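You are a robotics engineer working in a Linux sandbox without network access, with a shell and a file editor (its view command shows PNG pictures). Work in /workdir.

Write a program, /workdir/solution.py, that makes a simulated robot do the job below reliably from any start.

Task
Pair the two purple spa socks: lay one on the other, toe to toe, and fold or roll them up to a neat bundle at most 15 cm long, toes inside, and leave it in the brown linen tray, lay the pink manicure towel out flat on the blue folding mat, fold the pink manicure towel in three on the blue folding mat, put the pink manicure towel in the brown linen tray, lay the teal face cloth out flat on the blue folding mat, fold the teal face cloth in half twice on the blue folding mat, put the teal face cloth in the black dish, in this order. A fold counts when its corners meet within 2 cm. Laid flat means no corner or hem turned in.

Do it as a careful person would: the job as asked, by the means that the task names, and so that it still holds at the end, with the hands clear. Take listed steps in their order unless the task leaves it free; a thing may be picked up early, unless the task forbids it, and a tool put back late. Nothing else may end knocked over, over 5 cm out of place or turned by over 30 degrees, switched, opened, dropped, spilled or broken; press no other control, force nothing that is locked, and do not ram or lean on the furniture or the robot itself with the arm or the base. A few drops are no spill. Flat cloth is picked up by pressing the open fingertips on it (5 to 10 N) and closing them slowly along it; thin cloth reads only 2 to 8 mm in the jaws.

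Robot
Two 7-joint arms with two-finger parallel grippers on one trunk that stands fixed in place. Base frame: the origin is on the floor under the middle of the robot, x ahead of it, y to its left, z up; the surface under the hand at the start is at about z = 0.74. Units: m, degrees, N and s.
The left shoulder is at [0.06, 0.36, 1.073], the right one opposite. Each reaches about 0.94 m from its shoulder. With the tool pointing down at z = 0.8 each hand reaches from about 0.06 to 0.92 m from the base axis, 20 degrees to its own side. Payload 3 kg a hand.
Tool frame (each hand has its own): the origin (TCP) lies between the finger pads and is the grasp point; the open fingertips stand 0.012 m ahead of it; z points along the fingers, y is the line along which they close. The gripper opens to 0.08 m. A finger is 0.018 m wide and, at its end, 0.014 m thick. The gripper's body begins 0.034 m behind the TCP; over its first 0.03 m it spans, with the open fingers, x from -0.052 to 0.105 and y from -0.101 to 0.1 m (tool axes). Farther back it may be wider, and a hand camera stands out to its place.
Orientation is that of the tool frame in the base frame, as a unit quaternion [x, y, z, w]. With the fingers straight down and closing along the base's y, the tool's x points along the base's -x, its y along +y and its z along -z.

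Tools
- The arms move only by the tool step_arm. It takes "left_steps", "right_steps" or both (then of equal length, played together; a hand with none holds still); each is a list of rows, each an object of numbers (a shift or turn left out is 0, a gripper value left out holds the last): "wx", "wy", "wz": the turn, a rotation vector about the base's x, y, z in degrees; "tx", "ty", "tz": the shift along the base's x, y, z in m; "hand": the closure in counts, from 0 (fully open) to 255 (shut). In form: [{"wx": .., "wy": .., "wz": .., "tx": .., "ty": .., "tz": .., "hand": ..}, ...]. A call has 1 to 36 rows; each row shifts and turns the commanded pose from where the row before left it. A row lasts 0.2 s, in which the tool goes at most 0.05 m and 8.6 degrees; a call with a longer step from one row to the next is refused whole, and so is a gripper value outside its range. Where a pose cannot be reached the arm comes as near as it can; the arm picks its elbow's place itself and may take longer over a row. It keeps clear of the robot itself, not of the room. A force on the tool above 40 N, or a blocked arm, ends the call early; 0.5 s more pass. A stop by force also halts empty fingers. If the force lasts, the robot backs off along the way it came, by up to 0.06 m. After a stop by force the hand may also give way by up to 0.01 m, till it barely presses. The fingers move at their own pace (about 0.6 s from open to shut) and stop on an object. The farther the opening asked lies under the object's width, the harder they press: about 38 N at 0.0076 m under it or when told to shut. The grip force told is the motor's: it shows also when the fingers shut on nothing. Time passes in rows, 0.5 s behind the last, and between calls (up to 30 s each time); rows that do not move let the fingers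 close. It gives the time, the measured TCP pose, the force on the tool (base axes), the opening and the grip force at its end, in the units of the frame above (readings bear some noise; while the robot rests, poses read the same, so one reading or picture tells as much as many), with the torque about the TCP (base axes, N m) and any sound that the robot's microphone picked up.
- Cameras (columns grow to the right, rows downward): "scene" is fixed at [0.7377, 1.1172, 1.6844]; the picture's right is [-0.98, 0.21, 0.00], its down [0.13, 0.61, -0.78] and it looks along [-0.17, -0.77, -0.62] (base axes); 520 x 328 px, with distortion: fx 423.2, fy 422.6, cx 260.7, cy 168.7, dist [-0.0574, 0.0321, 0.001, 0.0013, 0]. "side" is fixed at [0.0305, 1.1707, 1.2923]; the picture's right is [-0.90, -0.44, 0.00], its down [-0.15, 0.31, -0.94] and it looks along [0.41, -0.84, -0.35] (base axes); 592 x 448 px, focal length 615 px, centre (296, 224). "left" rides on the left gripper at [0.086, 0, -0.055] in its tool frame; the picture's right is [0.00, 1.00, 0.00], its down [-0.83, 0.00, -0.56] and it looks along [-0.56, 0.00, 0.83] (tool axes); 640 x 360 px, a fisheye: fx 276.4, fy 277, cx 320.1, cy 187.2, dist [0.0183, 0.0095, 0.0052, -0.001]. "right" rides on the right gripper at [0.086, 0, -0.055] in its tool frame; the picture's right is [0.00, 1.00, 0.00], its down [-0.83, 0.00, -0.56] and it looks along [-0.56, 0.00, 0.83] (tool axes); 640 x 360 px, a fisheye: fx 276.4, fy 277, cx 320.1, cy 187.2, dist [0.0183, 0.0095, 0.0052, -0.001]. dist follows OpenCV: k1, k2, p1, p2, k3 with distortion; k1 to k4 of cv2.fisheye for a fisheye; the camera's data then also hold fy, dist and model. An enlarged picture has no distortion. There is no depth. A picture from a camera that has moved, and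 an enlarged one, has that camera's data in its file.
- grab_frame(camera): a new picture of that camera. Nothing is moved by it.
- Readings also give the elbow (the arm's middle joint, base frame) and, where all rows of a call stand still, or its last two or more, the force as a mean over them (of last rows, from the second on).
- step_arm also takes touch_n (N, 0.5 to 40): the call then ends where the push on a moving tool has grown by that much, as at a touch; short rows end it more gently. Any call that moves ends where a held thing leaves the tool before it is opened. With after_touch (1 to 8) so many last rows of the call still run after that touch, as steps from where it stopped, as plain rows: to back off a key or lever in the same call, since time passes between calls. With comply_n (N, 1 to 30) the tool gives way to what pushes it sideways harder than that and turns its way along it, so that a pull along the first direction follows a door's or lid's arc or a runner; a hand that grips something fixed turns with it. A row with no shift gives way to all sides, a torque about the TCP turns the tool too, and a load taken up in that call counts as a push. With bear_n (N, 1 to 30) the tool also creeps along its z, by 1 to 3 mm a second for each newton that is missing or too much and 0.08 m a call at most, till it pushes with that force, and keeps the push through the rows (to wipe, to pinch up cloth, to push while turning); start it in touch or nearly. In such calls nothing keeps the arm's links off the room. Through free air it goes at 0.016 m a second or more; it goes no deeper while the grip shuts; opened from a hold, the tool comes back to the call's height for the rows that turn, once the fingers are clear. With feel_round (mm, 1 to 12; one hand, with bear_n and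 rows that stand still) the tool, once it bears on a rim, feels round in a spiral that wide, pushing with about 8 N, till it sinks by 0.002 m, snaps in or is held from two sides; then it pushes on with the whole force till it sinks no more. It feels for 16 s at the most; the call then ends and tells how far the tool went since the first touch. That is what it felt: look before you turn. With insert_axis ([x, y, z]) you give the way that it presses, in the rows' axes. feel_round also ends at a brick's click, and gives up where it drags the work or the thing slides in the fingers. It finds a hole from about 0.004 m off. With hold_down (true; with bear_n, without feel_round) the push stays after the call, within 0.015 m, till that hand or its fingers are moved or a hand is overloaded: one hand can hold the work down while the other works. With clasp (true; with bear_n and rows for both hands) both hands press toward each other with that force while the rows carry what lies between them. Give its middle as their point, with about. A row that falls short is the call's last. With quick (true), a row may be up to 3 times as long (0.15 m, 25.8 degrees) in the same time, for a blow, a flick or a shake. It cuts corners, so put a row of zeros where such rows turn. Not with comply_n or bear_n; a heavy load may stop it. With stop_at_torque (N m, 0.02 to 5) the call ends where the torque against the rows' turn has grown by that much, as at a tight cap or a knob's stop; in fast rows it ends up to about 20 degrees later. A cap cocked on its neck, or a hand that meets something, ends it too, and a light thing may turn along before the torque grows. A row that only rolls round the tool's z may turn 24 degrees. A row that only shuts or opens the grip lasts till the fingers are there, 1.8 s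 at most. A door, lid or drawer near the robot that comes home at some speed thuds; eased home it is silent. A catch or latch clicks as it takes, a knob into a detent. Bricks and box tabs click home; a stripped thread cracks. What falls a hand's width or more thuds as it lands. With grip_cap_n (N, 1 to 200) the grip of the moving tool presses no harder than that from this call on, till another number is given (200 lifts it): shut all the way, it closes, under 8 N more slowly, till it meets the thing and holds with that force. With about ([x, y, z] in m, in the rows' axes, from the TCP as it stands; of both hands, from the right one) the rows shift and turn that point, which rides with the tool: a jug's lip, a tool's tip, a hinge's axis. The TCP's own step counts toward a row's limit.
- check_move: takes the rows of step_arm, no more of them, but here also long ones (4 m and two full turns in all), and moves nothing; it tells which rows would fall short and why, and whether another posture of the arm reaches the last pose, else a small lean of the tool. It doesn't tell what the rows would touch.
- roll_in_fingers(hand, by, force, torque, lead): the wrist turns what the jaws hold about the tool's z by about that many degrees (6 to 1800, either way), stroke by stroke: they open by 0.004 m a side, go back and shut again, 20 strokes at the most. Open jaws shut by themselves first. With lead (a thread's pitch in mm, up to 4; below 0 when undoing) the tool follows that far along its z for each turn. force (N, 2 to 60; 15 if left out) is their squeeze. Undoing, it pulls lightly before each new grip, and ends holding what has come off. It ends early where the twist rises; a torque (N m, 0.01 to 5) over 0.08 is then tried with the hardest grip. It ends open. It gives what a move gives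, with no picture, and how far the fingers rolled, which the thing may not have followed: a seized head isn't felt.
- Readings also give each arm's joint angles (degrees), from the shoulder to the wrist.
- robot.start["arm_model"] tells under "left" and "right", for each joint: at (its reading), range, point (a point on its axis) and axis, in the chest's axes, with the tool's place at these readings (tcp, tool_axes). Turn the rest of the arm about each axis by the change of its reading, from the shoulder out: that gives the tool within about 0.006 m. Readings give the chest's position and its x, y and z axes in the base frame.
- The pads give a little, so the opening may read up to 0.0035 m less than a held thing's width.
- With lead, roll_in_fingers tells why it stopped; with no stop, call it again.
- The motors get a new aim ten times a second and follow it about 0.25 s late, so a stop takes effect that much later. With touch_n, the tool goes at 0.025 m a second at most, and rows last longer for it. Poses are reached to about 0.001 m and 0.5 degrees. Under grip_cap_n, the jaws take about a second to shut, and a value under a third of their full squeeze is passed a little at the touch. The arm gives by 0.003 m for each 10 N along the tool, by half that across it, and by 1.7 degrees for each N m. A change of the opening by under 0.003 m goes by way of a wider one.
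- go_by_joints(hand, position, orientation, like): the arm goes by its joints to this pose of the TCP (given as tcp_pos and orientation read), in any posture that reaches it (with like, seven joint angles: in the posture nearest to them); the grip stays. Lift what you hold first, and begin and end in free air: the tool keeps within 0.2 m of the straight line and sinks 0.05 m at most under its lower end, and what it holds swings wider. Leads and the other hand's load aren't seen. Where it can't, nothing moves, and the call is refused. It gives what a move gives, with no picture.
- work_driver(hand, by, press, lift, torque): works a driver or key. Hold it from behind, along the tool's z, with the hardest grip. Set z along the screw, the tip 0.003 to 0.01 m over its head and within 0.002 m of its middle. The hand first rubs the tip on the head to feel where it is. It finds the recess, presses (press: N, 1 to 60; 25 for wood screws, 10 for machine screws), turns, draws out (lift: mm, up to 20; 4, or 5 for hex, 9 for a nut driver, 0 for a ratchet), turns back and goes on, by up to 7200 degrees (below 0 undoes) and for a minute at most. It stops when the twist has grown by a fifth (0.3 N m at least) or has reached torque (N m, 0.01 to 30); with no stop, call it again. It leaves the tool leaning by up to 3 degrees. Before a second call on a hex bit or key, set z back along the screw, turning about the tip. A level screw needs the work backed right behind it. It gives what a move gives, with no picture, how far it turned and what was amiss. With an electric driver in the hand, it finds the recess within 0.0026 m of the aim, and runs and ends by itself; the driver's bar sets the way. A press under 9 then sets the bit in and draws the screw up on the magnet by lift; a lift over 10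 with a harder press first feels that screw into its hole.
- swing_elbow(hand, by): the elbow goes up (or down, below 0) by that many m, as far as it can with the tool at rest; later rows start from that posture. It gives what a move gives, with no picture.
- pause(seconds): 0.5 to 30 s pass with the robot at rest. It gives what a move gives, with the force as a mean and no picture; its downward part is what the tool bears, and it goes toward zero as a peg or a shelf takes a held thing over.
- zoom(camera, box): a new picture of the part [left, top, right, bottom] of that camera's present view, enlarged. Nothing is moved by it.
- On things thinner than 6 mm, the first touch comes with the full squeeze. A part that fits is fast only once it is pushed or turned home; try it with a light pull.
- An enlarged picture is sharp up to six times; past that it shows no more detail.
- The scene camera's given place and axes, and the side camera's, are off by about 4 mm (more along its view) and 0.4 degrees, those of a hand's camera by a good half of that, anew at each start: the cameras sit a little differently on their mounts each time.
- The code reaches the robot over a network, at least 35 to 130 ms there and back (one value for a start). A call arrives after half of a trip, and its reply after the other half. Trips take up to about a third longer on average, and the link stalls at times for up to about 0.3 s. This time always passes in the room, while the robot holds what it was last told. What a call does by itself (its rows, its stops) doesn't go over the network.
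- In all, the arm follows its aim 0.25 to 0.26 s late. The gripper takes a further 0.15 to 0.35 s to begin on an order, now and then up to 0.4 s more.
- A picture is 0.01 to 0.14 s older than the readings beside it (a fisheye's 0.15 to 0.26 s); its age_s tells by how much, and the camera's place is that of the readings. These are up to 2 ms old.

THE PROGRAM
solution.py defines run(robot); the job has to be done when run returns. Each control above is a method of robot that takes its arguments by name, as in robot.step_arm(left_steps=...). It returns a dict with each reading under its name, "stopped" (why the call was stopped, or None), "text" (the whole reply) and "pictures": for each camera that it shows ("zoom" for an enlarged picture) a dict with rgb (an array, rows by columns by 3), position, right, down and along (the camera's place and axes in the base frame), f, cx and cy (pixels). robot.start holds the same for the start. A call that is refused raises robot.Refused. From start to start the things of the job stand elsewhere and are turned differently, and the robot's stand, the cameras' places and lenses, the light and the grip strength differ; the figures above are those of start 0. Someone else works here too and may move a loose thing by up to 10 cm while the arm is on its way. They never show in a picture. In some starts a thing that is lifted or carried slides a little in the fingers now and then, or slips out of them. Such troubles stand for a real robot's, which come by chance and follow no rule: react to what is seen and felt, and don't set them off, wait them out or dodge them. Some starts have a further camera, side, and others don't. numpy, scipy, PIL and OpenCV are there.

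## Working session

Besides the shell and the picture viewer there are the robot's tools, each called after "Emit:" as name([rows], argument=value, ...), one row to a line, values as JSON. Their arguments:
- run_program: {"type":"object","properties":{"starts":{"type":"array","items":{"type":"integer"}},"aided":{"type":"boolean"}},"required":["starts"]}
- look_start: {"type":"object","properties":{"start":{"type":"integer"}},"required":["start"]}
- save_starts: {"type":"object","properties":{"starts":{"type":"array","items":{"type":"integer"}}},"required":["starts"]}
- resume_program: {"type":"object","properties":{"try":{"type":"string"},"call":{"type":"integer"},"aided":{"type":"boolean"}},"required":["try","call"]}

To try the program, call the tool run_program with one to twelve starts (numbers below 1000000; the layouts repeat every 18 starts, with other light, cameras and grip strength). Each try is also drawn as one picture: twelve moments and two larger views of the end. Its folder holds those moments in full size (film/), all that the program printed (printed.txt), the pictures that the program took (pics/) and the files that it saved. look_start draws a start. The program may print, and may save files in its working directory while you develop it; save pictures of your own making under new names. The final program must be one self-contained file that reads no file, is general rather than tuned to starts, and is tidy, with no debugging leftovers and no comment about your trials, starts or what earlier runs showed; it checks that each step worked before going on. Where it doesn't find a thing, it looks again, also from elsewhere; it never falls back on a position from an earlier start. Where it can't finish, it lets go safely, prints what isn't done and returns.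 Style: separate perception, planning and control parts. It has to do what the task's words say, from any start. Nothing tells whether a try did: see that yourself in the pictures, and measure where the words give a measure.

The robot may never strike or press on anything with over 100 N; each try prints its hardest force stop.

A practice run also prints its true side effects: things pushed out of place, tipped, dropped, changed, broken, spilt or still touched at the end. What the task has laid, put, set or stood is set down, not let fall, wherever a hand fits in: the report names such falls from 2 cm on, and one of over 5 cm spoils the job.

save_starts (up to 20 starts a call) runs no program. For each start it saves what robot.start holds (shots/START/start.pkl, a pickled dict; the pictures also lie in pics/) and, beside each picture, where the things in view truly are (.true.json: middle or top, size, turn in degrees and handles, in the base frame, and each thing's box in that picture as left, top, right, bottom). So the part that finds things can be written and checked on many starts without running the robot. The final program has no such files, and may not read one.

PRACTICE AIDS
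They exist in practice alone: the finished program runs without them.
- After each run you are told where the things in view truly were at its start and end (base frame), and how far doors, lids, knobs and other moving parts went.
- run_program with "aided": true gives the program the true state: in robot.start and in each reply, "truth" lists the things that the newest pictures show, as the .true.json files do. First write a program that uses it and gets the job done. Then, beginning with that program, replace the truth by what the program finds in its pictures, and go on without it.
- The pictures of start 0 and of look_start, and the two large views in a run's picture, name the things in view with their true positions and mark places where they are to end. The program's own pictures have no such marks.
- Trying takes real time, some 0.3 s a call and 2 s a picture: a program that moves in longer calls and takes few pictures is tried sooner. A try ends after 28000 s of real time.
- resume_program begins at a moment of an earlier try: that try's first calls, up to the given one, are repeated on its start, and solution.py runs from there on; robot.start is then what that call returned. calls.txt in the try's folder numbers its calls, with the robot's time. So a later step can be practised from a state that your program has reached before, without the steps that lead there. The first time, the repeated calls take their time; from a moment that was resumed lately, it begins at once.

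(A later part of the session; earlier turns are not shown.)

```bash
cd /workdir/dev; sed -n 520,600p p1_perception.py; cat p2_planning.py
```

```text
    def heel_side(self):
        return -unit(self.foot + self.leg)

    def lies_like(self, other):
        return self.bend == other.bend and self.foot @ other.foot > 0.85 and dist(self.heel, other.heel) < 0.25


def fit_sock(shape):
    """The sock that a shape shows, or None if it is not one straight foot and one straight leg."""
    if not 0.30 < shape.length < 0.42:
        return None
    points = shape.points
    tips = shape.outline[::4]
    spans = np.linalg.norm(tips[:, None] - tips[None], axis=2)
    a, b = tips[list(np.unravel_index(spans.argmax(), spans.shape))]
    share = (points - a) @ (b - a) / spans.max() ** 2
    limbs = []
    for shares in (np.arange(0.40, 0.17, -0.02), np.arange(0.60, 0.83, 0.02)):
        middles = np.array([points[np.abs(share - s) < 0.01].mean(0) for s in shares])
        limbs.append(fit_line(middles))
    if max(limb[2] for limb in limbs) > 0.004 or not 20 < abs(turn_between(limbs[0][1], -limbs[1][1])) < 80:
        return None
    heel = meet(*limbs[0][:2], *limbs[1][:2])
    ends, taper = [], []
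    for _, along, _ in limbs:
        run = (points - heel) @ along
        ends.append(heel + along * np.percentile(run, 99.8))
        last, before = (np.count_nonzero(np.abs(run - run.max() + d) < 0.008) for d in (0.012, 0.06))
        taper.append(last / max(before, 1))
    toe = int(np.argmin(taper))
    return Sock(ends[toe], heel, ends[1 - toe], shape)


def part_beside(shapes, base):
    """The largest part of these shapes that lies beside the sock base, or None."""
    grid = shapes[0].grid
    covered = cv2.dilate(grid.mark(base.shape.points), disc(5))
    parts = blobs(sum(shape.mask for shape in shapes) > covered, grid, 0.0004)
    return parts[0] if parts else None


def covers(shapes, base):
    """Whether the shapes still take up the place of the sock base."""
    return shapes[0].grid.sample(sum(shape.mask for shape in shapes), base.shape.points).mean() > 0.9


def ends_along(cloth, way):
    """The two ends of a cloth, on the line that runs that way through its middle."""
    middle = cloth.shape.middle
    return [middle + way * run for run in np.percentile((cloth.surface[:, :2] - middle) @ way, [0.1, 99.9])]


def loose_end(shape, away_from):
    """The tip of a shape that lies farthest from a point, and the way it points."""
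    points = shape.points
    gaps = np.linalg.norm(points - points[np.argmax(np.linalg.norm(points - away_from, axis=1))], axis=1)
    near, far = (points[np.abs(gaps - min(gap, share * gaps.max())) < 0.01].mean(0) for gap, share in ((0.05, 0.4), (0.09, 0.9)))
    outward = unit(near - far)
    return near + outward * ((points[gaps < 0.07] - near) @ outward).max(), outward
# ======================================================================== planning

ROW_TIME = 0.2
LONGEST_STRETCH = 0.695
SHORTEST_STRETCH = 0.255
TRAVEL_Z = 0.87             # the hands pass over everything on the table at this height
LAYER = 0.0035              # one thickness of cloth
FLOOR_Z = TABLE_Z + 0.004   # the inside of the tray and of the dish
YAW_MIDDLE = {"left": -75.0, "right": 75.0}     # the middle of each wrist's range


@dataclass(frozen=True, eq=False)
class Pose:
    """A hand's place. Yaw is where its back faces (the camera is on the opposite side) and
    the jaws close across that; pitch swings the fingers that way and roll to the left of it."""
    position: np.ndarray
    yaw: float = 0.0
    pitch: float = 0.0
    roll: float = 0.0

    @property
    def rotation(self):
        return (Rotation.from_euler("ZYX", [self.yaw, -self.pitch, self.roll], degrees=True)
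                * Rotation.from_quat([0, 1, 0, 0]))

    @staticmethod
    def of(position, rotation, hand):
        yaw, pitch, roll = (rotation * Rotation.from_quat([0, 1, 0, 0])).as_euler("ZYX", degrees=True)
        return Pose(position, wrap(yaw, YAW_MIDDLE[hand]), -pitch, roll)

    @property
    def xy(self):
        return self.position[:2]

    def shifted(self, by):
        return replace(self, position=self.position + by)

    def raised(self, by):
        return self.shifted([0, 0, by])

    def at_height(self, z):
        return replace(self, position=at(self.position, z))

    def moved_to(self, xy, z=None):
        return replace(self, position=at(xy, self.position[2] if z is None else z))

    def rolled(self, way, by):
        """The pose with the fingers swung along the jaws' line, to the side that lies that way."""
        return replace(self, roll=self.roll + by * np.sign(perp(direction(self.yaw)) @ way))

    def as_vector(self):
        return np.r_[self.position, self.yaw, self.pitch, self.roll]

    def towards(self, other, share):
        v = self.as_vector() + share * (other.as_vector() - self.as_vector())
        return Pose(v[:3], *v[3:])


def interpolate(paths, step, turn=8.2):
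    """Cut the hands' paths into equally many rows that keep to the step limits."""
    count = max(len(path) for path in paths.values())
    ways = {hand: np.array([p.as_vector() for p in path + path[-1:] * (count - len(path))])
            for hand, path in paths.items()}
    effort = np.full(count - 1, 1e-6)
    for way in ways.values():
        legs = np.diff(way, axis=0)
        effort = np.maximum.reduce([effort, np.linalg.norm(legs[:, :3], axis=1) / step,
                                    np.linalg.norm(legs[:, 3:], axis=1) / turn])
    run = np.r_[0, np.cumsum(effort)]
    marks = np.linspace(0, run[-1], int(np.ceil(run[-1])) + 1)[1:]
    return {hand: [Pose(v[:3], *v[3:]) for v in np.array([np.interp(marks, run, column) for column in way.T]).T]
            for hand, way in ways.items()}


def rest_pose(hand):
    return Pose(np.array([0.42, 0.46 * SIDE[hand], 1.08]), -30 * SIDE[hand])


def stretch(hand, pose):
    """How far the wrist has to be from the shoulder for this pose."""
    along = pose.rotation.apply([0, 0, 1])
    flange = pose.position - 0.207 * along - SHOULDER[hand]
    axial = flange @ along
    return float(np.hypot(axial, np.linalg.norm(flange - axial * along) - 0.088))


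def within_reach(hand, pose, low_roll=14.0):
    """The pose, with the fingers leaning away from the shoulder or towards it as far as it takes to
    reach it. Near the table they roll by low_roll at most; with 0 they keep their roll. A hand that
    leans away from the other one keeps most of that lean."""
    away, most_back = direction(heading(pose.position - SHOULDER[hand]) - pose.yaw), 6
    if stretch(hand, pose) < SHORTEST_STRETCH:
        away, most_back = -away, 6 if pose.pitch > 2 else 22
    most_pitch = max(pose.pitch, np.interp(pose.position[2], [0.78, TRAVEL_Z], [25, 50]))
    most_roll = max(abs(pose.roll), np.interp(pose.position[2], [0.78, TRAVEL_Z], [low_roll, 30]))
    for lean in np.arange(0, 48, 1.5):
        leaning = replace(pose, pitch=min(pose.pitch + max(lean * away[0], -most_back), most_pitch),
                          roll=float(np.clip(pose.roll + lean * away[1] * (low_roll > 0), -most_roll, most_roll)))
        if SHORTEST_STRETCH <= stretch(hand, leaning) <= LONGEST_STRETCH:
            break
    return leaning


def can_reach(hand, pose):
    return 0.215 < stretch(hand, pose) < LONGEST_STRETCH + 0.005


def hover(poses, height=0.06):
    return {hand: within_reach(hand, pose.raised(height)) for hand, pose in poses.items()}


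def view_poses(hand, target, height, baseline=0.10):
    """Two poses side by side from which a hand's camera looks down on a place past its fingers."""
    for back in np.arange(0, 0.5, 0.02):
        tilted = Pose(np.zeros(3), 0.0, np.degrees(np.arctan2(back, height)) - 22)
        camera = at(target - X * back, TABLE_Z + height) - tilted.rotation.apply(CAMERA_IN_TOOL)
        poses = [replace(tilted, position=camera + [0, y * SIDE[hand], 0]) for y in (baseline, 0)]
        if all(stretch(hand, pose) <= LONGEST_STRETCH for pose in poses):
            break
    return poses


def nearer_hand(xy):
    return "left" if xy[1] > 0 else "right"


def yaw_for_closing(hand, closing, turn=0.0):
    """The yaw at which the jaws close along a direction, with room for the wrist to turn by that much."""
    return wrap(heading(closing) + 90, (0.8 if abs(turn) > 60 else 0.5) * YAW_MIDDLE[hand] - turn / 2, 180)


@dataclass(frozen=True, eq=False)
class Grip:
    """Where to pinch. The inner finger stays at point while the outer one, which starts an opening
    away in the direction outward, gathers the cloth against it. Scoop leans the outer finger lower."""
    point: np.ndarray
    outward: np.ndarray
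    height: float
    opening: float
    scoop: float = 0.0
    one_sided: bool = True

    @staticmethod
    def at_edge(edge, outward, height, opening, scoop=3.0):
        """The grip whose outer finger comes down just outside a point of an edge."""
        return Grip(edge - outward * (opening - 0.005), outward, height, opening, scoop)

    def pose(self, hand, yaw, pitch=0.0):
        place = at(self.point + self.outward * self.opening / 2, self.height + FINGERTIP + 0.006)
        scooping = Pose(place, yaw, pitch).rolled(-self.outward, self.scoop)
        pose = within_reach(hand, scooping, 0.0)
        return pose if can_reach(hand, pose) else within_reach(hand, scooping, 4.0)

    def pose_for(self, hand, turn=0.0):
        return self.pose(hand, yaw_for_closing(hand, self.outward, turn))


def corner_grip(cloth, corner, outward, opening):
    """The grip nearest a corner that has cloth all the way from the inner finger to the outer one."""
    steps = np.arange(-0.09, 0.091, 0.002)
    offsets = np.array(np.meshgrid(steps, steps)).reshape(2, -1).T
    middles = corner.on_map + offsets[np.argsort(np.linalg.norm(offsets, axis=1))]
    spots = [outward * a + perp(outward) * b
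             for a in (-opening / 2 - 0.009, 0, opening / 2 - 0.008) for b in (-0.009, 0.009)]
    middle = middles[np.argmax(sum(cloth.shape.grid.sample(cloth.shape.mask, middles + spot) for spot in spots))]
    heights = [cloth.height_near(middle + outward * a * (opening / 2 + 0.007)) for a in (-1, 0, 1)]
    point = cloth.true_place(middle, np.median(heights)) - outward * opening / 2
    return Grip(point, outward, max(np.median(heights), MAT_Z + LAYER), opening)


def hem_grips(cloth, a, b):
    """The grips at two corners, both gathering from the hem between them."""
    across = perp(unit(b.point - a.point))
    outward = -across * np.sign(across @ (cloth.shape.middle - a.point))
    return [corner_grip(cloth, corner, outward, 0.055) for corner in (a, b)]


def middle_grip(cloth, outward):
    """A grip on the top layer in the middle of a cloth."""
    top = cloth.height_near(cloth.shape.middle, 0.02)
    return Grip(cloth.true_place(cloth.shape.middle, top) - outward * 0.02, outward, top, 0.045)


def hem_pulls(outline, way, by):
    """Where to press on the hem that faces that way, and how to draw it outward by that much."""
    a, b, c, d = outline.facing(way)
    outward, inset = unit(a + b - c - d), unit(b - a) * 0.03
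    return {Grip(point - outward * 0.05, outward, MAT_Z + LAYER, 0.02): outward * by for point in (a + inset, b - inset)}


def trail(end, way, hang, surface, drag=0.03):
    """Places of a hand that lays a hanging cloth down so that it trails behind, moving that way."""
    return [at(end - way * (hang + drag + 0.02), surface + hang + 0.04),
            at(end - way * (hang + drag - 0.035), surface + hang - 0.03),
            at(end - way * (0.03 + drag), surface + 0.052),
            at(end, surface + FINGERTIP + 0.028)]


def fold_arc(hand, start, end):
    """Poses that carry an edge up and over, low enough not to drag the part that stays."""
    width = dist(start.position, end.position)
    return [within_reach(hand, start.towards(end, share).raised(rise * width), 6.0)
            for share, rise in ((0.06, 0.09), (0.25, 0.23), (0.5, 0.33), (0.75, 0.25), (0.94, 0.09), (1.0, 0.0))]


def outward_lean(yaw, span):
    """How far two hands that stand back to back must lean apart to keep the arms clear."""
    return max(22 * min(1.0, abs(wrap(yaw + 90, 0, 180)) / 60), float(np.interp(span, [0.13, 0.22], [22, 0])))


def hand_pair(middle, span, yaw, way=X, roll=0.0):
    """Both hands back to back; yaw is the heading from the left hand to the right one."""
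    half, lean = at(direction(yaw), 0) * span / 2, outward_lean(yaw, span)
    return {"left": within_reach("left", Pose(middle - half, yaw, lean).rolled(way, roll)),
            "right": within_reach("right", Pose(middle + half, yaw + 180, lean).rolled(way, roll))}


def single_options(grip):
    """The ways to take a grip with one hand, as grips and poses, the nearer hand first."""
    nearer = nearer_hand(grip.point)
    return [({hand: grip}, {hand: grip.pose_for(hand)}) for hand in (nearer, OTHER[nearer])]


def pair_options(first, second):
    """The ways to share two grips between the hands, as grips and poses, the easier way first."""
    options = []
    for left, right in ((first, second), (second, first)):
        yaw = wrap(heading(right.point - left.point), -90)
        lean = outward_lean(yaw, dist(left.point, right.point))
        poses = {"left": left.pose("left", yaw, lean), "right": right.pose("right", yaw + 180, lean)}
        if abs(yaw + 90) < 128 and all(can_reach(hand, pose) for hand, pose in poses.items()):
            effort = max(abs(stretch(hand, Pose(p.position, p.yaw, lean)) - 0.45) for hand, p in poses.items())
            options.append((effort + abs(yaw + 90) / 300, {"left": left, "right": right}, poses))
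    return [option[1:] for option in sorted(options, key=lambda option: option[0])]


def by_hand(stages):
    """A list of poses for both hands as a path for each."""
    return {hand: [stage[hand] for stage in stages] for hand in stages[0]}


def sock_swing(hand, start, end, anchor, bulge):
    """Poses that lift one end of a sock while the other stays at anchor, swing it out towards bulge so
    that the heel comes down on that side, and lay it at end."""
    lift, length = 0.22, dist(start.xy, anchor)
    slack = min(0.99, (length - lift + 0.025) / length)
    stops = ((start, slack, lift, 0.3, 0), (end, slack, lift, 1, 0.096), (end, 0.84, 0.08, 1, 0.12), (end, 0.96, 0.035, 1, 0.042))
    return [within_reach(hand, start.towards(end, done).moved_to(anchor + (over.xy - anchor) * share + bulge * out,
                                                                   TABLE_Z + FINGERTIP + height))
            for over, share, height, done, out in stops] + [within_reach(hand, end, 6.0)]


def rate_corner(corner):
    """How good a corner is to lift the cloth by."""
    return corner.likeness + 0.2 * (corner.angle < 110) - 4 * max(0, corner.point[0] - 0.74)


def rate_hems(shape, corners, linen):
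    """Pairs of corners within reach of both hands, with the chance that they lie on one hem."""
    cells = shape.points[::50]
    rated = []
    for i, a in enumerate(corners):
        for b in corners[:i]:
            span = b.point - a.point
            length = np.linalg.norm(span)
            if not 0.15 < length < linen.length + 0.02 or max(a.point[0], b.point[0]) > 0.76:
                continue
            aim_a, aim_b = (np.exp(-(min(abs(turn_between(edge, towards)) for edge in corner.edges) / 16) ** 2)
                            for corner, towards in ((a, span), (b, -span)))
            both = a.likeness * b.likeness * (0.4 + 0.3 * aim_a + 0.3 * aim_b)
            one = max(a.likeness * aim_a, b.likeness * aim_b) * min(1.0, length / linen.width) ** 2
            straight = aim_a * aim_b * min(1.0, length / linen.width) ** 2
            one_sided = np.clip(abs(np.mean(cross(span, cells - a.on_map) > 0) - 0.5) / 0.3 - 0.5, 0.05, 1)
            rated.append(((both + 0.22 * one + 0.03 * straight) * one_sided, a, b))
    return rated


def place_on_mat(mat, linen):
    """Where to lay a cloth: well on the mat, and as far from the shoulders and the tray as that allows."""
    slack = np.array([mat.width - linen.width, mat.length - linen.length]) / 2 - 0.027
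    return mat.centre + np.clip(np.array([0.55, linen.length / 2 - 0.13]) - mat.centre, -slack, slack)


def laying_options(linen, place, middle, yaw, span, side, bite):
    """Ways for two hands that hold a hem to lay the cloth out at place, the best first: the direction
    in which they move, the stages that swing them round, and those that lay it down."""
    by_short_hem = linen.length > linen.width > span
    size = linen.length if by_short_hem else linen.width
    hang = size - bite + 0.008
    across = sorted((-180, 0), key=lambda goal: abs(goal - yaw))
    goals = across + [-90] if by_short_hem else [-90] + across * (linen.length == linen.width)
    for goal in goals:
        way = perp(direction(goal)) * side
        stops = trail(place + way * (hang - size / 2 + 0.01), way, hang, MAT_Z, 0.025)
        swing = [hand_pair(middle + (stops[0] - middle) * share, span - 0.006, yaw + (goal - yaw) * share)
                 for share in (0.2, 0.4, 0.6, 0.8, 1.0)]
        laying = [hand_pair(stop, span - 0.003, goal, way, roll) for stop, roll in zip(stops[1:], (0, 0, 18))]
        yield way, swing, laying


@dataclass(frozen=True, eq=False)
class Fold:
    """The side that faces way is laid over that share of the cloth."""
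    way: np.ndarray
    share: float
    layers: int             # how many the flap has; a flap of one layer takes both hands
    top: float              # how far over the mat the fingertips let go of it
    beyond: float = 0.0     # where its edge is to lie, from the exact place: further on,
    aside: float = 0.0      # and to the left of the way
    lead: float = 0.0       # how much further the hand goes, as the flap falls back a little

    @property
    def tolerance(self):
        return min(0.014, 0.0195 - float(np.hypot(self.beyond, self.aside)))

    def goals(self, outline):
        """Where the two corners of the flap are to lie."""
        a, b, c, d = outline.facing(self.way)
        offset = unit(c + d - a - b) * self.beyond + unit(b - a) * self.aside
        return np.array([a + (d - a) * self.share, b + (c - b) * self.share]) + offset

    def lanes(self, ends, inset):
        """The points between two ends at which the hands work."""
        step = unit(ends[1] - ends[0]) * inset
        return [ends[0] + step, ends[1] - step] if self.layers == 1 else [ends.mean(0)]

    def moves(self, outline):
        """Each grip, with the place to which its point goes."""
        corners = outline.facing(self.way)
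        outward, moves = unit(corners[:2].sum(0) - corners[2:].sum(0)), {}
        for edge, goal in zip(self.lanes(corners[:2], 0.016), self.lanes(self.goals(outline), 0.016)):
            grip = Grip.at_edge(edge, outward, MAT_Z + LAYER + 0.0115 * (self.layers - 1),
                                V.get("bite%d" % self.layers, 0.05 + 0.005 * self.layers), 3.0 * self.layers)
            moves[grip] = goal + outward * (dist(edge, grip.point) - self.lead)
        return moves

    def nudges(self, ends, goals):
        """Where to press on a flap whose corners lie at ends and how to draw it to the goals, and by how
        much a hand that does so alone has to turn."""
        inward, errors = -perp(unit(ends[1] - ends[0])), ends - goals
        grips = [Grip(lane + inward * 0.02, inward, MAT_Z + self.top, 0.05) for lane in self.lanes(ends, 0.025)]
        if len(grips) == 1:
            return {grips[0]: -errors.mean(0)}, float(turn_between(ends[1] - ends[0], goals[1] - goals[0]))
        return dict(zip(grips, -errors.mean(0) - np.outer((errors - errors.mean(0)) @ inward, inward))), 0.0

    def sides_after(self, outline):
        """The lengths that the outline's sides should have after the fold, beginning with the fold line."""
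        return Outline(outline.facing(self.way), 0).sides * np.array([1, 1 - self.share / 2] * 2)

    def misfit(self, before, after):
        """How far the outline after the fold is from what it should be."""
        return max(np.abs(Outline(after.facing(self.way), 0).sides - self.sides_after(before)).max(), after.stray)


# The inner layer of a double fold takes the shorter way round and comes out ahead of the outer one,
# so the face cloth's first flap is laid a little aside and its second one a little short.
TOWEL_FOLDS = (Fold(Y, 2 / 3, 1, 0.013, beyond=-0.006), Fold(-Y, 1.0, 1, 0.023, lead=0.006))
FACE_CLOTH_FOLDS = (Fold(Y, 1.0, 1, 0.013, aside=0.008), Fold(X, 1.0, 2, 0.028, beyond=-0.009, lead=0.005))


@dataclass(frozen=True)
class Tow:
    """How a folded cloth is towed by one raised end into its container."""
    container: Thing
    height: float       # of the fingertips over the mat on the way
    last_height: float  # and over the container's floor when they let go
    length: float       # how far behind the hand the cloth bears on the table
    beyond: float       # how much further the hand goes, as the cloth falls back

    @staticmethod
    def grip(outline, lead):
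        a, b, c, d = outline.facing(lead)
        return Grip.at_edge((a + b) / 2, unit(a + b - c - d), MAT_Z + 0.022, 0.06)

    def approach(self, hand, start, outward, stops):
        """Poses that raise the end and tow it through some places, the hand turning as the cloth does."""
        first = start.moved_to(start.xy - outward * self.height / 3.5, MAT_Z + FINGERTIP + self.height)
        tail, poses = first.xy - outward * self.length, [first]
        for before, after in zip([first.xy] + stops, stops):
            for place in np.linspace(before, after, int(dist(before, after) / 0.04) + 2)[1:]:
                tail = place + unit(tail - place) * self.length
                poses.append(Pose(at(place, first.position[2]), first.yaw + turn_between(outward, place - tail)))
        return [within_reach(hand, pose, 6.0) for pose in poses]

    def landing(self, hand, end, way, yaw):
        """Poses that bring the held end in that way and lower it at end."""
        last = Pose(at(end + way * self.beyond, FLOOR_Z + FINGERTIP + self.last_height), yaw)
        return [within_reach(hand, pose, 6.0) for pose in (last.moved_to(last.xy - way * 0.05, MAT_Z + FINGERTIP + self.height), last)]


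TOWEL_TOW = Tow(TRAY, 0.075, 0.034, 0.14, 0.0)
FACE_CLOTH_TOW = Tow(DISH, 0.06, 0.026, 0.08, 0.013)


def sock_lane(hand, mat, base, shapes):
    """Where to lay out a sock: the place of its toe end, the way to trail it and the way its foot points."""
    if hand == "right":
        return mat.centre + Y * 0.15, Y, Y
    if base:
        way = unit(base.toe - base.cuff)
        beside = perp(way) * np.sign(perp(way) @ (mat.centre + [0.04, 0.38] - base.shape.middle))
        return base.toe - base.foot * 0.05 + beside * 0.135, way, base.foot
    taken = np.concatenate([shape.outline[:, 1] for shape in shapes])
    lanes = [mat.centre + offset for offset in ([-0.08, 0.36], [-0.08, 0.51], [-0.11, 0.18])]
    return max(lanes, key=lambda lane: min(np.abs(taken - lane[1]).min(), 0.09)), -X, -X


def tray_halves(tray):
    """The middles of the tray's near half and far half, and the way along them away from the mat."""
    outward, half = tray.side_towards(X)
    return tray.centre - outward * (half / 2 - 0.003), tray.centre + outward * (half / 2 - 0.011), tray.side_towards(-Y)[0]


def berth(container, shape, mat):
    """Where a folded cloth is to lie in a container, the way it comes in, and the places it passes on its way there."""
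    if container is TRAY:
        _, goal, way = tray_halves(shape)
        return goal, way, [goal - way * 0.16 + X * 0.02]
    way = shape.side_towards(direction(-65))[0]
    gate = shape.centre - way * 0.115
    past_tray = np.maximum(gate + [-0.015, 0.10], mat.centre + [0.19, -0.11])
    return shape.centre, way, [past_tray, gate]


def bundle_grip(cloth, outward):
    """A grip that reaches right through the bundle, over its last fold, which faces outward."""
    points = cloth.surface[:, :2]
    middle = points.mean(0)
    edge = middle + outward * (np.percentile((points - middle) @ outward, 99) - 0.01)
    return Grip.at_edge(edge, outward, TABLE_Z + 0.025, FULL_OPENING)


def bundle_route(grip, tray, mat):
    """The hand that takes the bundle, where it brings it, and whether that is in the tray."""
    near, _, way = tray_halves(tray)
    if can_reach("right", grip.pose_for("right")) and grip.point[1] < mat.centre[1] + mat.length / 2:
        return "right", near - way * 0.06, True
    return "left", np.array([mat.centre[0] + 0.03, np.clip(0.0, mat.centre[1] - 0.1, mat.centre[1] + 0.1)]), False
```

```bash
cd /workdir/dev; cat p3_control.py
```

```text
# ======================================================================== control

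MOST_ROWS = 36


class Unfinished(Exception):
    """A step of the job that could not be done."""


def closure(opening):
    return int(round(255 * np.clip(1 - opening / FULL_OPENING, 0, 1)))


def shift_row(shift):
    return dict(zip(("tx", "ty", "tz"), map(float, shift)))


def rows_along(poses, most_turn=8.55):
    """The shifts and turns that lead from each pose to the next."""
    rows = []
    for before, after in zip(poses, poses[1:]):
        turn = (after.rotation * before.rotation.inv()).as_rotvec(degrees=True)
        turn *= min(1.0, most_turn / (np.linalg.norm(turn) + 1e-9))
        rows.append(dict(shift_row(after.position - before.position), **dict(zip(("wx", "wy", "wz"), map(float, turn)))))
    return rows


class Arms:
    """Moves the two hands through poses and works their grippers."""

    def __init__(self, robot):
        self.robot = robot
        self.state = dict(robot.start)
        self.home_joints = {hand: list(robot.start[hand + "_joint angles"]) for hand in HANDS}
        _D["arms"] = self  # DEV

    def position(self, hand):
        return np.array(self.state[hand + "_tcp_pos"], float)

    def rotation(self, hand):
        return Rotation.from_quat(self.state[hand + "_orientation"])

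    def opening(self, hand):
        return self.state[hand + "_opening"]

    def push(self, hand):
        return self.state[hand + "_wrist_force"][2]

    def holds(self, hand):
        return 0.0009 < self.opening(hand) < 0.045 and self.state[hand + "_grip_force"] > 2

    def span(self):
        return dist(self.position("left"), self.position("right"))

    def pose(self, hand):
        """The pose that the arm is told to hold: where it is, less what it gives under a push."""
        give = 0.0003 * self.push(hand) if self.push(hand) > 2.5 else 0.0
        return Pose.of(self.position(hand) - [0, 0, give], self.rotation(hand), hand)

    def elbow_lean(self, hand):
        """How far the elbow is to the side of the upright plane through shoulder and wrist."""
        wrist = self.position(hand) - self.rotation(hand).apply([0, 0, 0.207]) - SHOULDER[hand]
        return abs(cross(unit(wrist[:2]), (self.state[hand + "_elbow"] - SHOULDER[hand])[:2]))

    def _step(self, rows, **options):
        reply = self.robot.step_arm(**{hand + "_steps": r for hand, r in rows.items()}, **options)
        self.state.update(reply)
        if reply["stopped"] and "as was asked" not in reply["stopped"]: note("stopped:", reply["stopped"][:130])  # DEV
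        trace(self)  # DEV
        return not reply["stopped"]

    def _from_here(self, paths):
        return {hand: [self.pose(hand)] + (path if isinstance(path, list) else [path]) for hand, path in paths.items()}

    def can_follow(self, paths):
        """Whether the arms would get through these poses."""
        paths = self._from_here(paths)
        rows = {hand + "_steps": rows_along([paths[hand][0]] + track, 180)
                for hand, track in interpolate(paths, 0.12, 30).items()}
        try:
            reply = self.robot.check_move(**rows)
        except self.robot.Refused:
            note("check refused")  # DEV
            return False
        if "every row" not in reply["text"]: note("check", reply["text"][:150], len(next(iter(rows.values()))))  # DEV
        return not any("would fall short" in key for key in reply)

    def move(self, paths, speed=0.24, opening=None, settle=0, **options):
        """Take each hand through its poses, in step with the other; True if all arrive."""
        paths = self._from_here(paths)
        rows = {hand: rows_along([paths[hand][0]] + track) + [{}] * settle
                for hand, track in interpolate(paths, speed * ROW_TIME).items()}
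        for hand, width in (opening or {}).items():
            rows[hand][0]["hand"] = closure(width)
        for first in range(0, len(next(iter(rows.values()))), MOST_ROWS):
            if not self._step({hand: r[first:first + MOST_ROWS] for hand, r in rows.items()}, **options):
                return False

        def arrived():
            return all(dist(self.position(hand), path[-1].position) < 0.01 for hand, path in paths.items())

        if not arrived():
            self._step({hand: [{}] * 2 for hand in paths})
            note("lag", {h: (self.position(h) - p[-1].position).round(3) for h, p in paths.items()}, {h: (p[-1].as_vector().round(2), round(stretch(h, p[-1]), 3)) for h, p in paths.items()})  # DEV
        return arrived()

    def route(self, poses):
        """Paths over the things on the table to these poses; a hand with none goes to rest."""
        crowded = dist(self.position("left")[:2], self.position("right")[:2]) < 0.38
        paths = {}
        for hand in HANDS:
            here, there = self.pose(hand), poses.get(hand) or rest_pose(hand)
            first, last = (pose.at_height(max(pose.position[2], TRAVEL_Z)) for pose in (here, there))
            stops = [first] + [first.shifted([0.03, 0.12 * SIDE[hand], 0.03])] * crowded
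            stops += [stops[-1].towards(last, 0.5), last]
            paths[hand] = [within_reach(hand, pose) for pose in stops] + [there]
        return paths

    def travel(self, poses, opening=None, settle=0):
        """Go to these poses with empty hands; if the arms get stuck, try again from rest."""
        if self.move(self.route(poses), opening=opening, settle=settle):
            return True
        self.withdraw()
        return self.move(self.route(poses), opening=opening, settle=settle)

    def withdraw(self):
        """Bring the hands to rest one at a time, by the joints where the straight way is barred."""
        for hand in HANDS + HANDS:
            rest = rest_pose(hand)
            if dist(self.position(hand), rest.position) < 0.01:
                continue
            path = {hand: self.route({})[hand]}
            if self.can_follow(path) and self.move(path):
                continue
            self.lift([hand], max(TRAVEL_Z - self.position(hand)[2], 0.01))
            self._go_by_joints(hand, rest)

    def _go_by_joints(self, hand, pose):
        """Go to a pose in free air, in the posture nearest to the one at the start."""
        with suppress(self.robot.Refused):
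            self.state.update(self.robot.go_by_joints(hand=hand, position=pose.position.tolist(), like=self.home_joints[hand],
                                                      orientation=pose.rotation.as_quat().tolist()))
        note("by joints", hand, self.state[hand + "_joint angles"], round(self.elbow_lean(hand), 3))  # DEV

    def straighten(self):
        """Bring an elbow that has drifted to the side upright again, and untwist the upper arm."""
        for hand in HANDS:
            if self.elbow_lean(hand) > 0.11 and abs(self.state[hand + "_joint angles"][2]) < 85:
                note("elbow", hand, round(self.elbow_lean(hand), 3), self.state[hand + "_joint angles"])  # DEV
                with suppress(self.robot.Refused):
                    self.state.update(self.robot.swing_elbow(hand=hand, by=0.25))
            if abs(self.state[hand + "_joint angles"][2]) >= 85:
                note("twisted", hand, round(self.elbow_lean(hand), 3), self.state[hand + "_joint angles"])  # DEV
                self._go_by_joints(hand, self.pose(hand))

    def lift(self, hands, by=0.06):
        return self.move(hover({hand: self.pose(hand) for hand in hands}, by))

    def work_jaws(self, openings, shifts, rows, **options):
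        """Open or close the jaws evenly while the hands shift."""
        steps = {hand: [dict(shift_row(np.asarray(shifts[hand]) / rows), hand=closure(width))
                        for width in np.linspace(self.opening(hand), opening, rows + 1)[1:]]
                 for hand, opening in openings.items()}
        return self._step(steps, **options)

    def press(self, hands, force):
        """Creep down till the fingertips bear on what lies under them."""
        for rows in (6, 5, 5, 5):
            self._step({hand: [{}] * rows for hand in hands}, bear_n=force)
            if all(self.push(hand) > 0.6 * force for hand in hands):
                return True
        return False

    def pinch(self, grips, force):
        """Press the open fingertips on the cloth and sweep the outer ones up to the inner ones."""
        self.press(grips, force)
        rows = int(max(grip.opening for grip in grips.values()) / 0.008)
        for _ in range(3):
            shifts = {hand: at(-grip.outward * max(grip.one_sided * (self.opening(hand) - 0.004), 0.002) / 2, 0) for hand, grip in grips.items()}
            if self.work_jaws(dict.fromkeys(grips, 0.0), shifts, rows, bear_n=force):
                break
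            rows = 2
        if any(self.state[hand + "_grip_force"] < 15 for hand in grips):
            self._step({hand: [{}] * 2 for hand in grips})
        note("pinch", {h: (round(float(self.position(h)[2]), 4), self.opening(h), self.state[h + "_grip_force"], self.push(h)) for h in grips})  # DEV
        return all(self.holds(hand) for hand in grips)

    def pull_taut(self, widest):
        """Draw the two hands apart till the cloth between them is taut."""
        apart = unit(self.position("left") - self.position("right"))
        count = int(np.clip((widest - self.span()) / 0.006, 1, MOST_ROWS - 1))
        self._step({hand: [shift_row(apart * step * SIDE[hand]) for step in [0.003] * count + [-0.004]] for hand in HANDS},
                   touch_n=3.0, after_touch=1)

    def carry(self, paths, speed, settle=0):
        """Move with cloth in the hands; if that fails, set it down and return False."""
        if self.move(paths, speed, settle=settle) and all(self.holds(hand) for hand in paths):
            return True
        self.set_down(list(paths))
        return False

    def set_down(self, hands):
        """Lower what the hands hold till it lies on something, and let go."""
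        if any(self.holds(hand) for hand in hands):
            for height, options in ((0.83, {}), (0.775, {"touch_n": 4.0})):
                self.move({hand: within_reach(hand, self.pose(hand).at_height(min(height, self.position(hand)[2] - 0.001)))
                           for hand in hands}, 0.15, **options)
        self.let_go(hands)

    def finish(self):
        """Set down whatever is still held and bring the hands clear of everything."""
        with suppress(self.robot.Refused):
            holding = [hand for hand in HANDS if self.holds(hand)]
            if holding:
                self.set_down(holding)
            self.withdraw()

    def let_go(self, hands, opening=0.045):
        self.work_jaws(dict.fromkeys(hands, opening), dict.fromkeys(hands, [0, 0, 0.004]), 3)
        self.lift(hands)

    def smooth_off(self, hands, way, opening):
        """Let go with the fingertips on the cloth, so that the outer one smooths the pinched end out."""
        self._step({hand: [{}] * 3 for hand in hands}, bear_n=3.0)
        self.work_jaws(dict.fromkeys(hands, opening), dict.fromkeys(hands, at(way * (opening / 2 - 0.003), 0)), 4)
        self.lift(hands)

    def slip_off(self, hands, way, by=0.045, opening=0.06):
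        """Let go just above the table while moving on, so that the hem runs out of the fingers."""
        self.work_jaws(dict.fromkeys(hands, opening), dict.fromkeys(hands, at(way * by, 0)), 5)
        self.move({hand: self.pose(hand).shifted(at(way * 0.004, 0.002)) for hand in hands}, settle=1)
        self.lift(hands, 0.05)

    def sweep_off(self, hands, way):
        """Let go of a folded flap and brush its edge over, that way."""
        if V.get("spy"): spy("side", self.position(hands[0]) - [0, 0, 0.01], 0.09, "rel0")  # DEV
        self.work_jaws(dict.fromkeys(hands, 0.05), dict.fromkeys(hands, at(way * 0.015, 0.003)), 3)
        if V.get("spy"): spy("side", self.position(hands[0]) - at(way * 0.015, 0.013), 0.09, "rel1")  # DEV
        self.move({hand: [within_reach(hand, self.pose(hand).shifted(at(way * ahead, up)), 6.0)
                          for ahead, up in ((0.008, 0.012), (0.045, 0.018), (0.05, 0.07))] for hand in hands}, 0.1)


class Eyes:
    """Takes the hands' cameras to the things and remembers where they were seen."""

    SEARCH = [np.array(place) for place in ((0.45, -0.2), (0.75, -0.2), (0.5, 0.35), (0.75, 0.2), (0.45, -0.5),
                                            (0.75, -0.5), (0.35, 0.1), (0.75, 0.5))]

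    def __init__(self, robot, arms):
        self.robot, self.arms = robot, arms
        self.lenses = {}
        self.offsets = dict.fromkeys(HANDS, 0.0)
        self.windows = {}       # for each thing the middle and the half size of the place to look at
        self.mat = None

    def _picture(self, hand, box=None):
        if box is None:
            picture = self.lenses[hand] = self.robot.grab_frame(camera=hand)["pictures"][hand]
        else:
            reply = self.robot.zoom(camera=hand, box=box)
            picture = reply["pictures"]["zoom"]
            _D["truth"] = reply.get("truth")  # DEV
        return dict(picture, position=picture["position"] - picture["along"] * self.offsets[hand] / picture["along"][2])

    def _close_picture(self, hand, points):
        """An enlarged picture from a hand's camera that takes in these points."""
        position, rotation = self.arms.position(hand), self.arms.rotation(hand)
        axes = rotation.apply(CAMERA_AXES_IN_TOOL)
        lens = dict(self.lenses.get(hand) or self._picture(hand), position=position + rotation.apply(CAMERA_IN_TOOL),
                    right=axes[0], down=axes[1], along=axes[2])
        u, v = project(lens, points)
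        rows, cols = lens["rgb"].shape[:2]
        return self._picture(hand, [int(np.clip(u.min(), 0, cols - 40)), int(np.clip(v.min(), 0, rows - 40)),
                                    int(np.clip(u.max(), 40, cols)), int(np.clip(v.max(), 40, rows))])

    def _go_and_look(self, hand, pose):
        self.arms.travel({hand: pose}, opening={hand: FULL_OPENING}, settle=3)

    def _look_at(self, middle, half, z):
        """Look down on a part of the table from two places."""
        hand = nearer_hand(middle + Y * 0.22)
        grid = Grid(middle, half, 0.001)
        border = grid.points(z)[::20, ::20].reshape(-1, 3)
        poses = view_poses(hand, middle, float(np.clip(max(half[0] / 0.46, half[1] / 0.7), 0.28, 0.5)))
        pictures = []
        for pose in poses:
            self._go_and_look(hand, pose)
            pictures.insert(0, self._close_picture(hand, border))
        self.arms.straighten()
        return hand, grid, pictures

    def expect(self, thing, points, margin=0.05):
        """Note that a thing should now lie around these points."""
        low, high = np.min(points, 0), np.max(points, 0)
        self.windows[thing] = (low + high) / 2, np.minimum((high - low) / 2 + margin, [0.23, 0.34])

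    def locate(self, thing):
        """Find a thing in a wide picture from above: where it was last seen, or else all over the table."""
        places = ([self.windows[thing][0]] if thing in self.windows else []) + self.SEARCH
        recentred = 0
        while places:
            place = places.pop(0)
            hand = nearer_hand(place)
            self._go_and_look(hand, view_poses(hand, place, 0.48)[1])
            picture, shapes = self._picture(hand), []
            dump("wide", picture)  # DEV
            for other in THINGS:
                if other is not thing and other in self.windows:
                    continue
                found = find_thing(picture, other, self.mat)[:2 if other is SOCKS else 1]
                if found and other is MAT:
                    self.mat = found[0]
                if found and self.mat is not None:
                    self.expect(other, np.vstack([shape.box for shape in found]), 0.06)
                    shapes = found if other is thing else shapes
            if shapes and thing.rigid and dist(shapes[0].centre, place) > 0.2 and recentred < 2:
                places.insert(0, shapes[0].centre)
                recentred += 1
            elif shapes:
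                return shapes[0]
        raise Unfinished("the " + thing.name + " could not be found")

    def find_mat(self):
        """Find the mat, and use it to tell how high the camera that looks at it really is."""
        self.locate(MAT)
        hand, grid, pictures = self._look_at(self.mat.centre, np.array([0.2, 0.29]), MAT_Z)
        self.offsets[hand] += camera_offset(pictures, grid)
        note("offset", hand, self.offsets[hand], self.mat.centre, self.mat.length, self.mat.width)  # DEV
        return self.mat

    def watch(self, thing):
        """The cloths of a thing seen from close by, the largest first."""
        cloths = []
        for attempt in range(4):
            if thing not in self.windows or (attempt and not cloths):
                self.locate(thing)
            _, grid, pictures = self._look_at(*self.windows[thing], thing.z)
            dump(thing.colour, (pictures, *self.windows[thing], thing.z))  # DEV
            cloths = see_cloths(pictures, grid, thing.z, thing.colour)
            whole = all(cloth.whole for cloth in cloths)
            if cloths:
                self.expect(thing, np.vstack([cloth.shape.outline for cloth in cloths]), 0.045 if whole else 0.09)
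                if (whole and cloths[0].is_measured) or attempt == 3:
                    report(thing, cloths)  # DEV
                    return cloths
            note("cut off")  # DEV
        raise Unfinished("the " + thing.name + " could not be seen")

    def shift_of(self, hand, thing, points):
        """How far a thing has been moved, as a hand just above it sees it."""
        picture = self._picture(hand)
        shift = displacement(picture, thing, points, self.mat)
        if thing.rigid or shift.any(): dump("near" + thing.colour, (picture, points))  # DEV
        return shift
```

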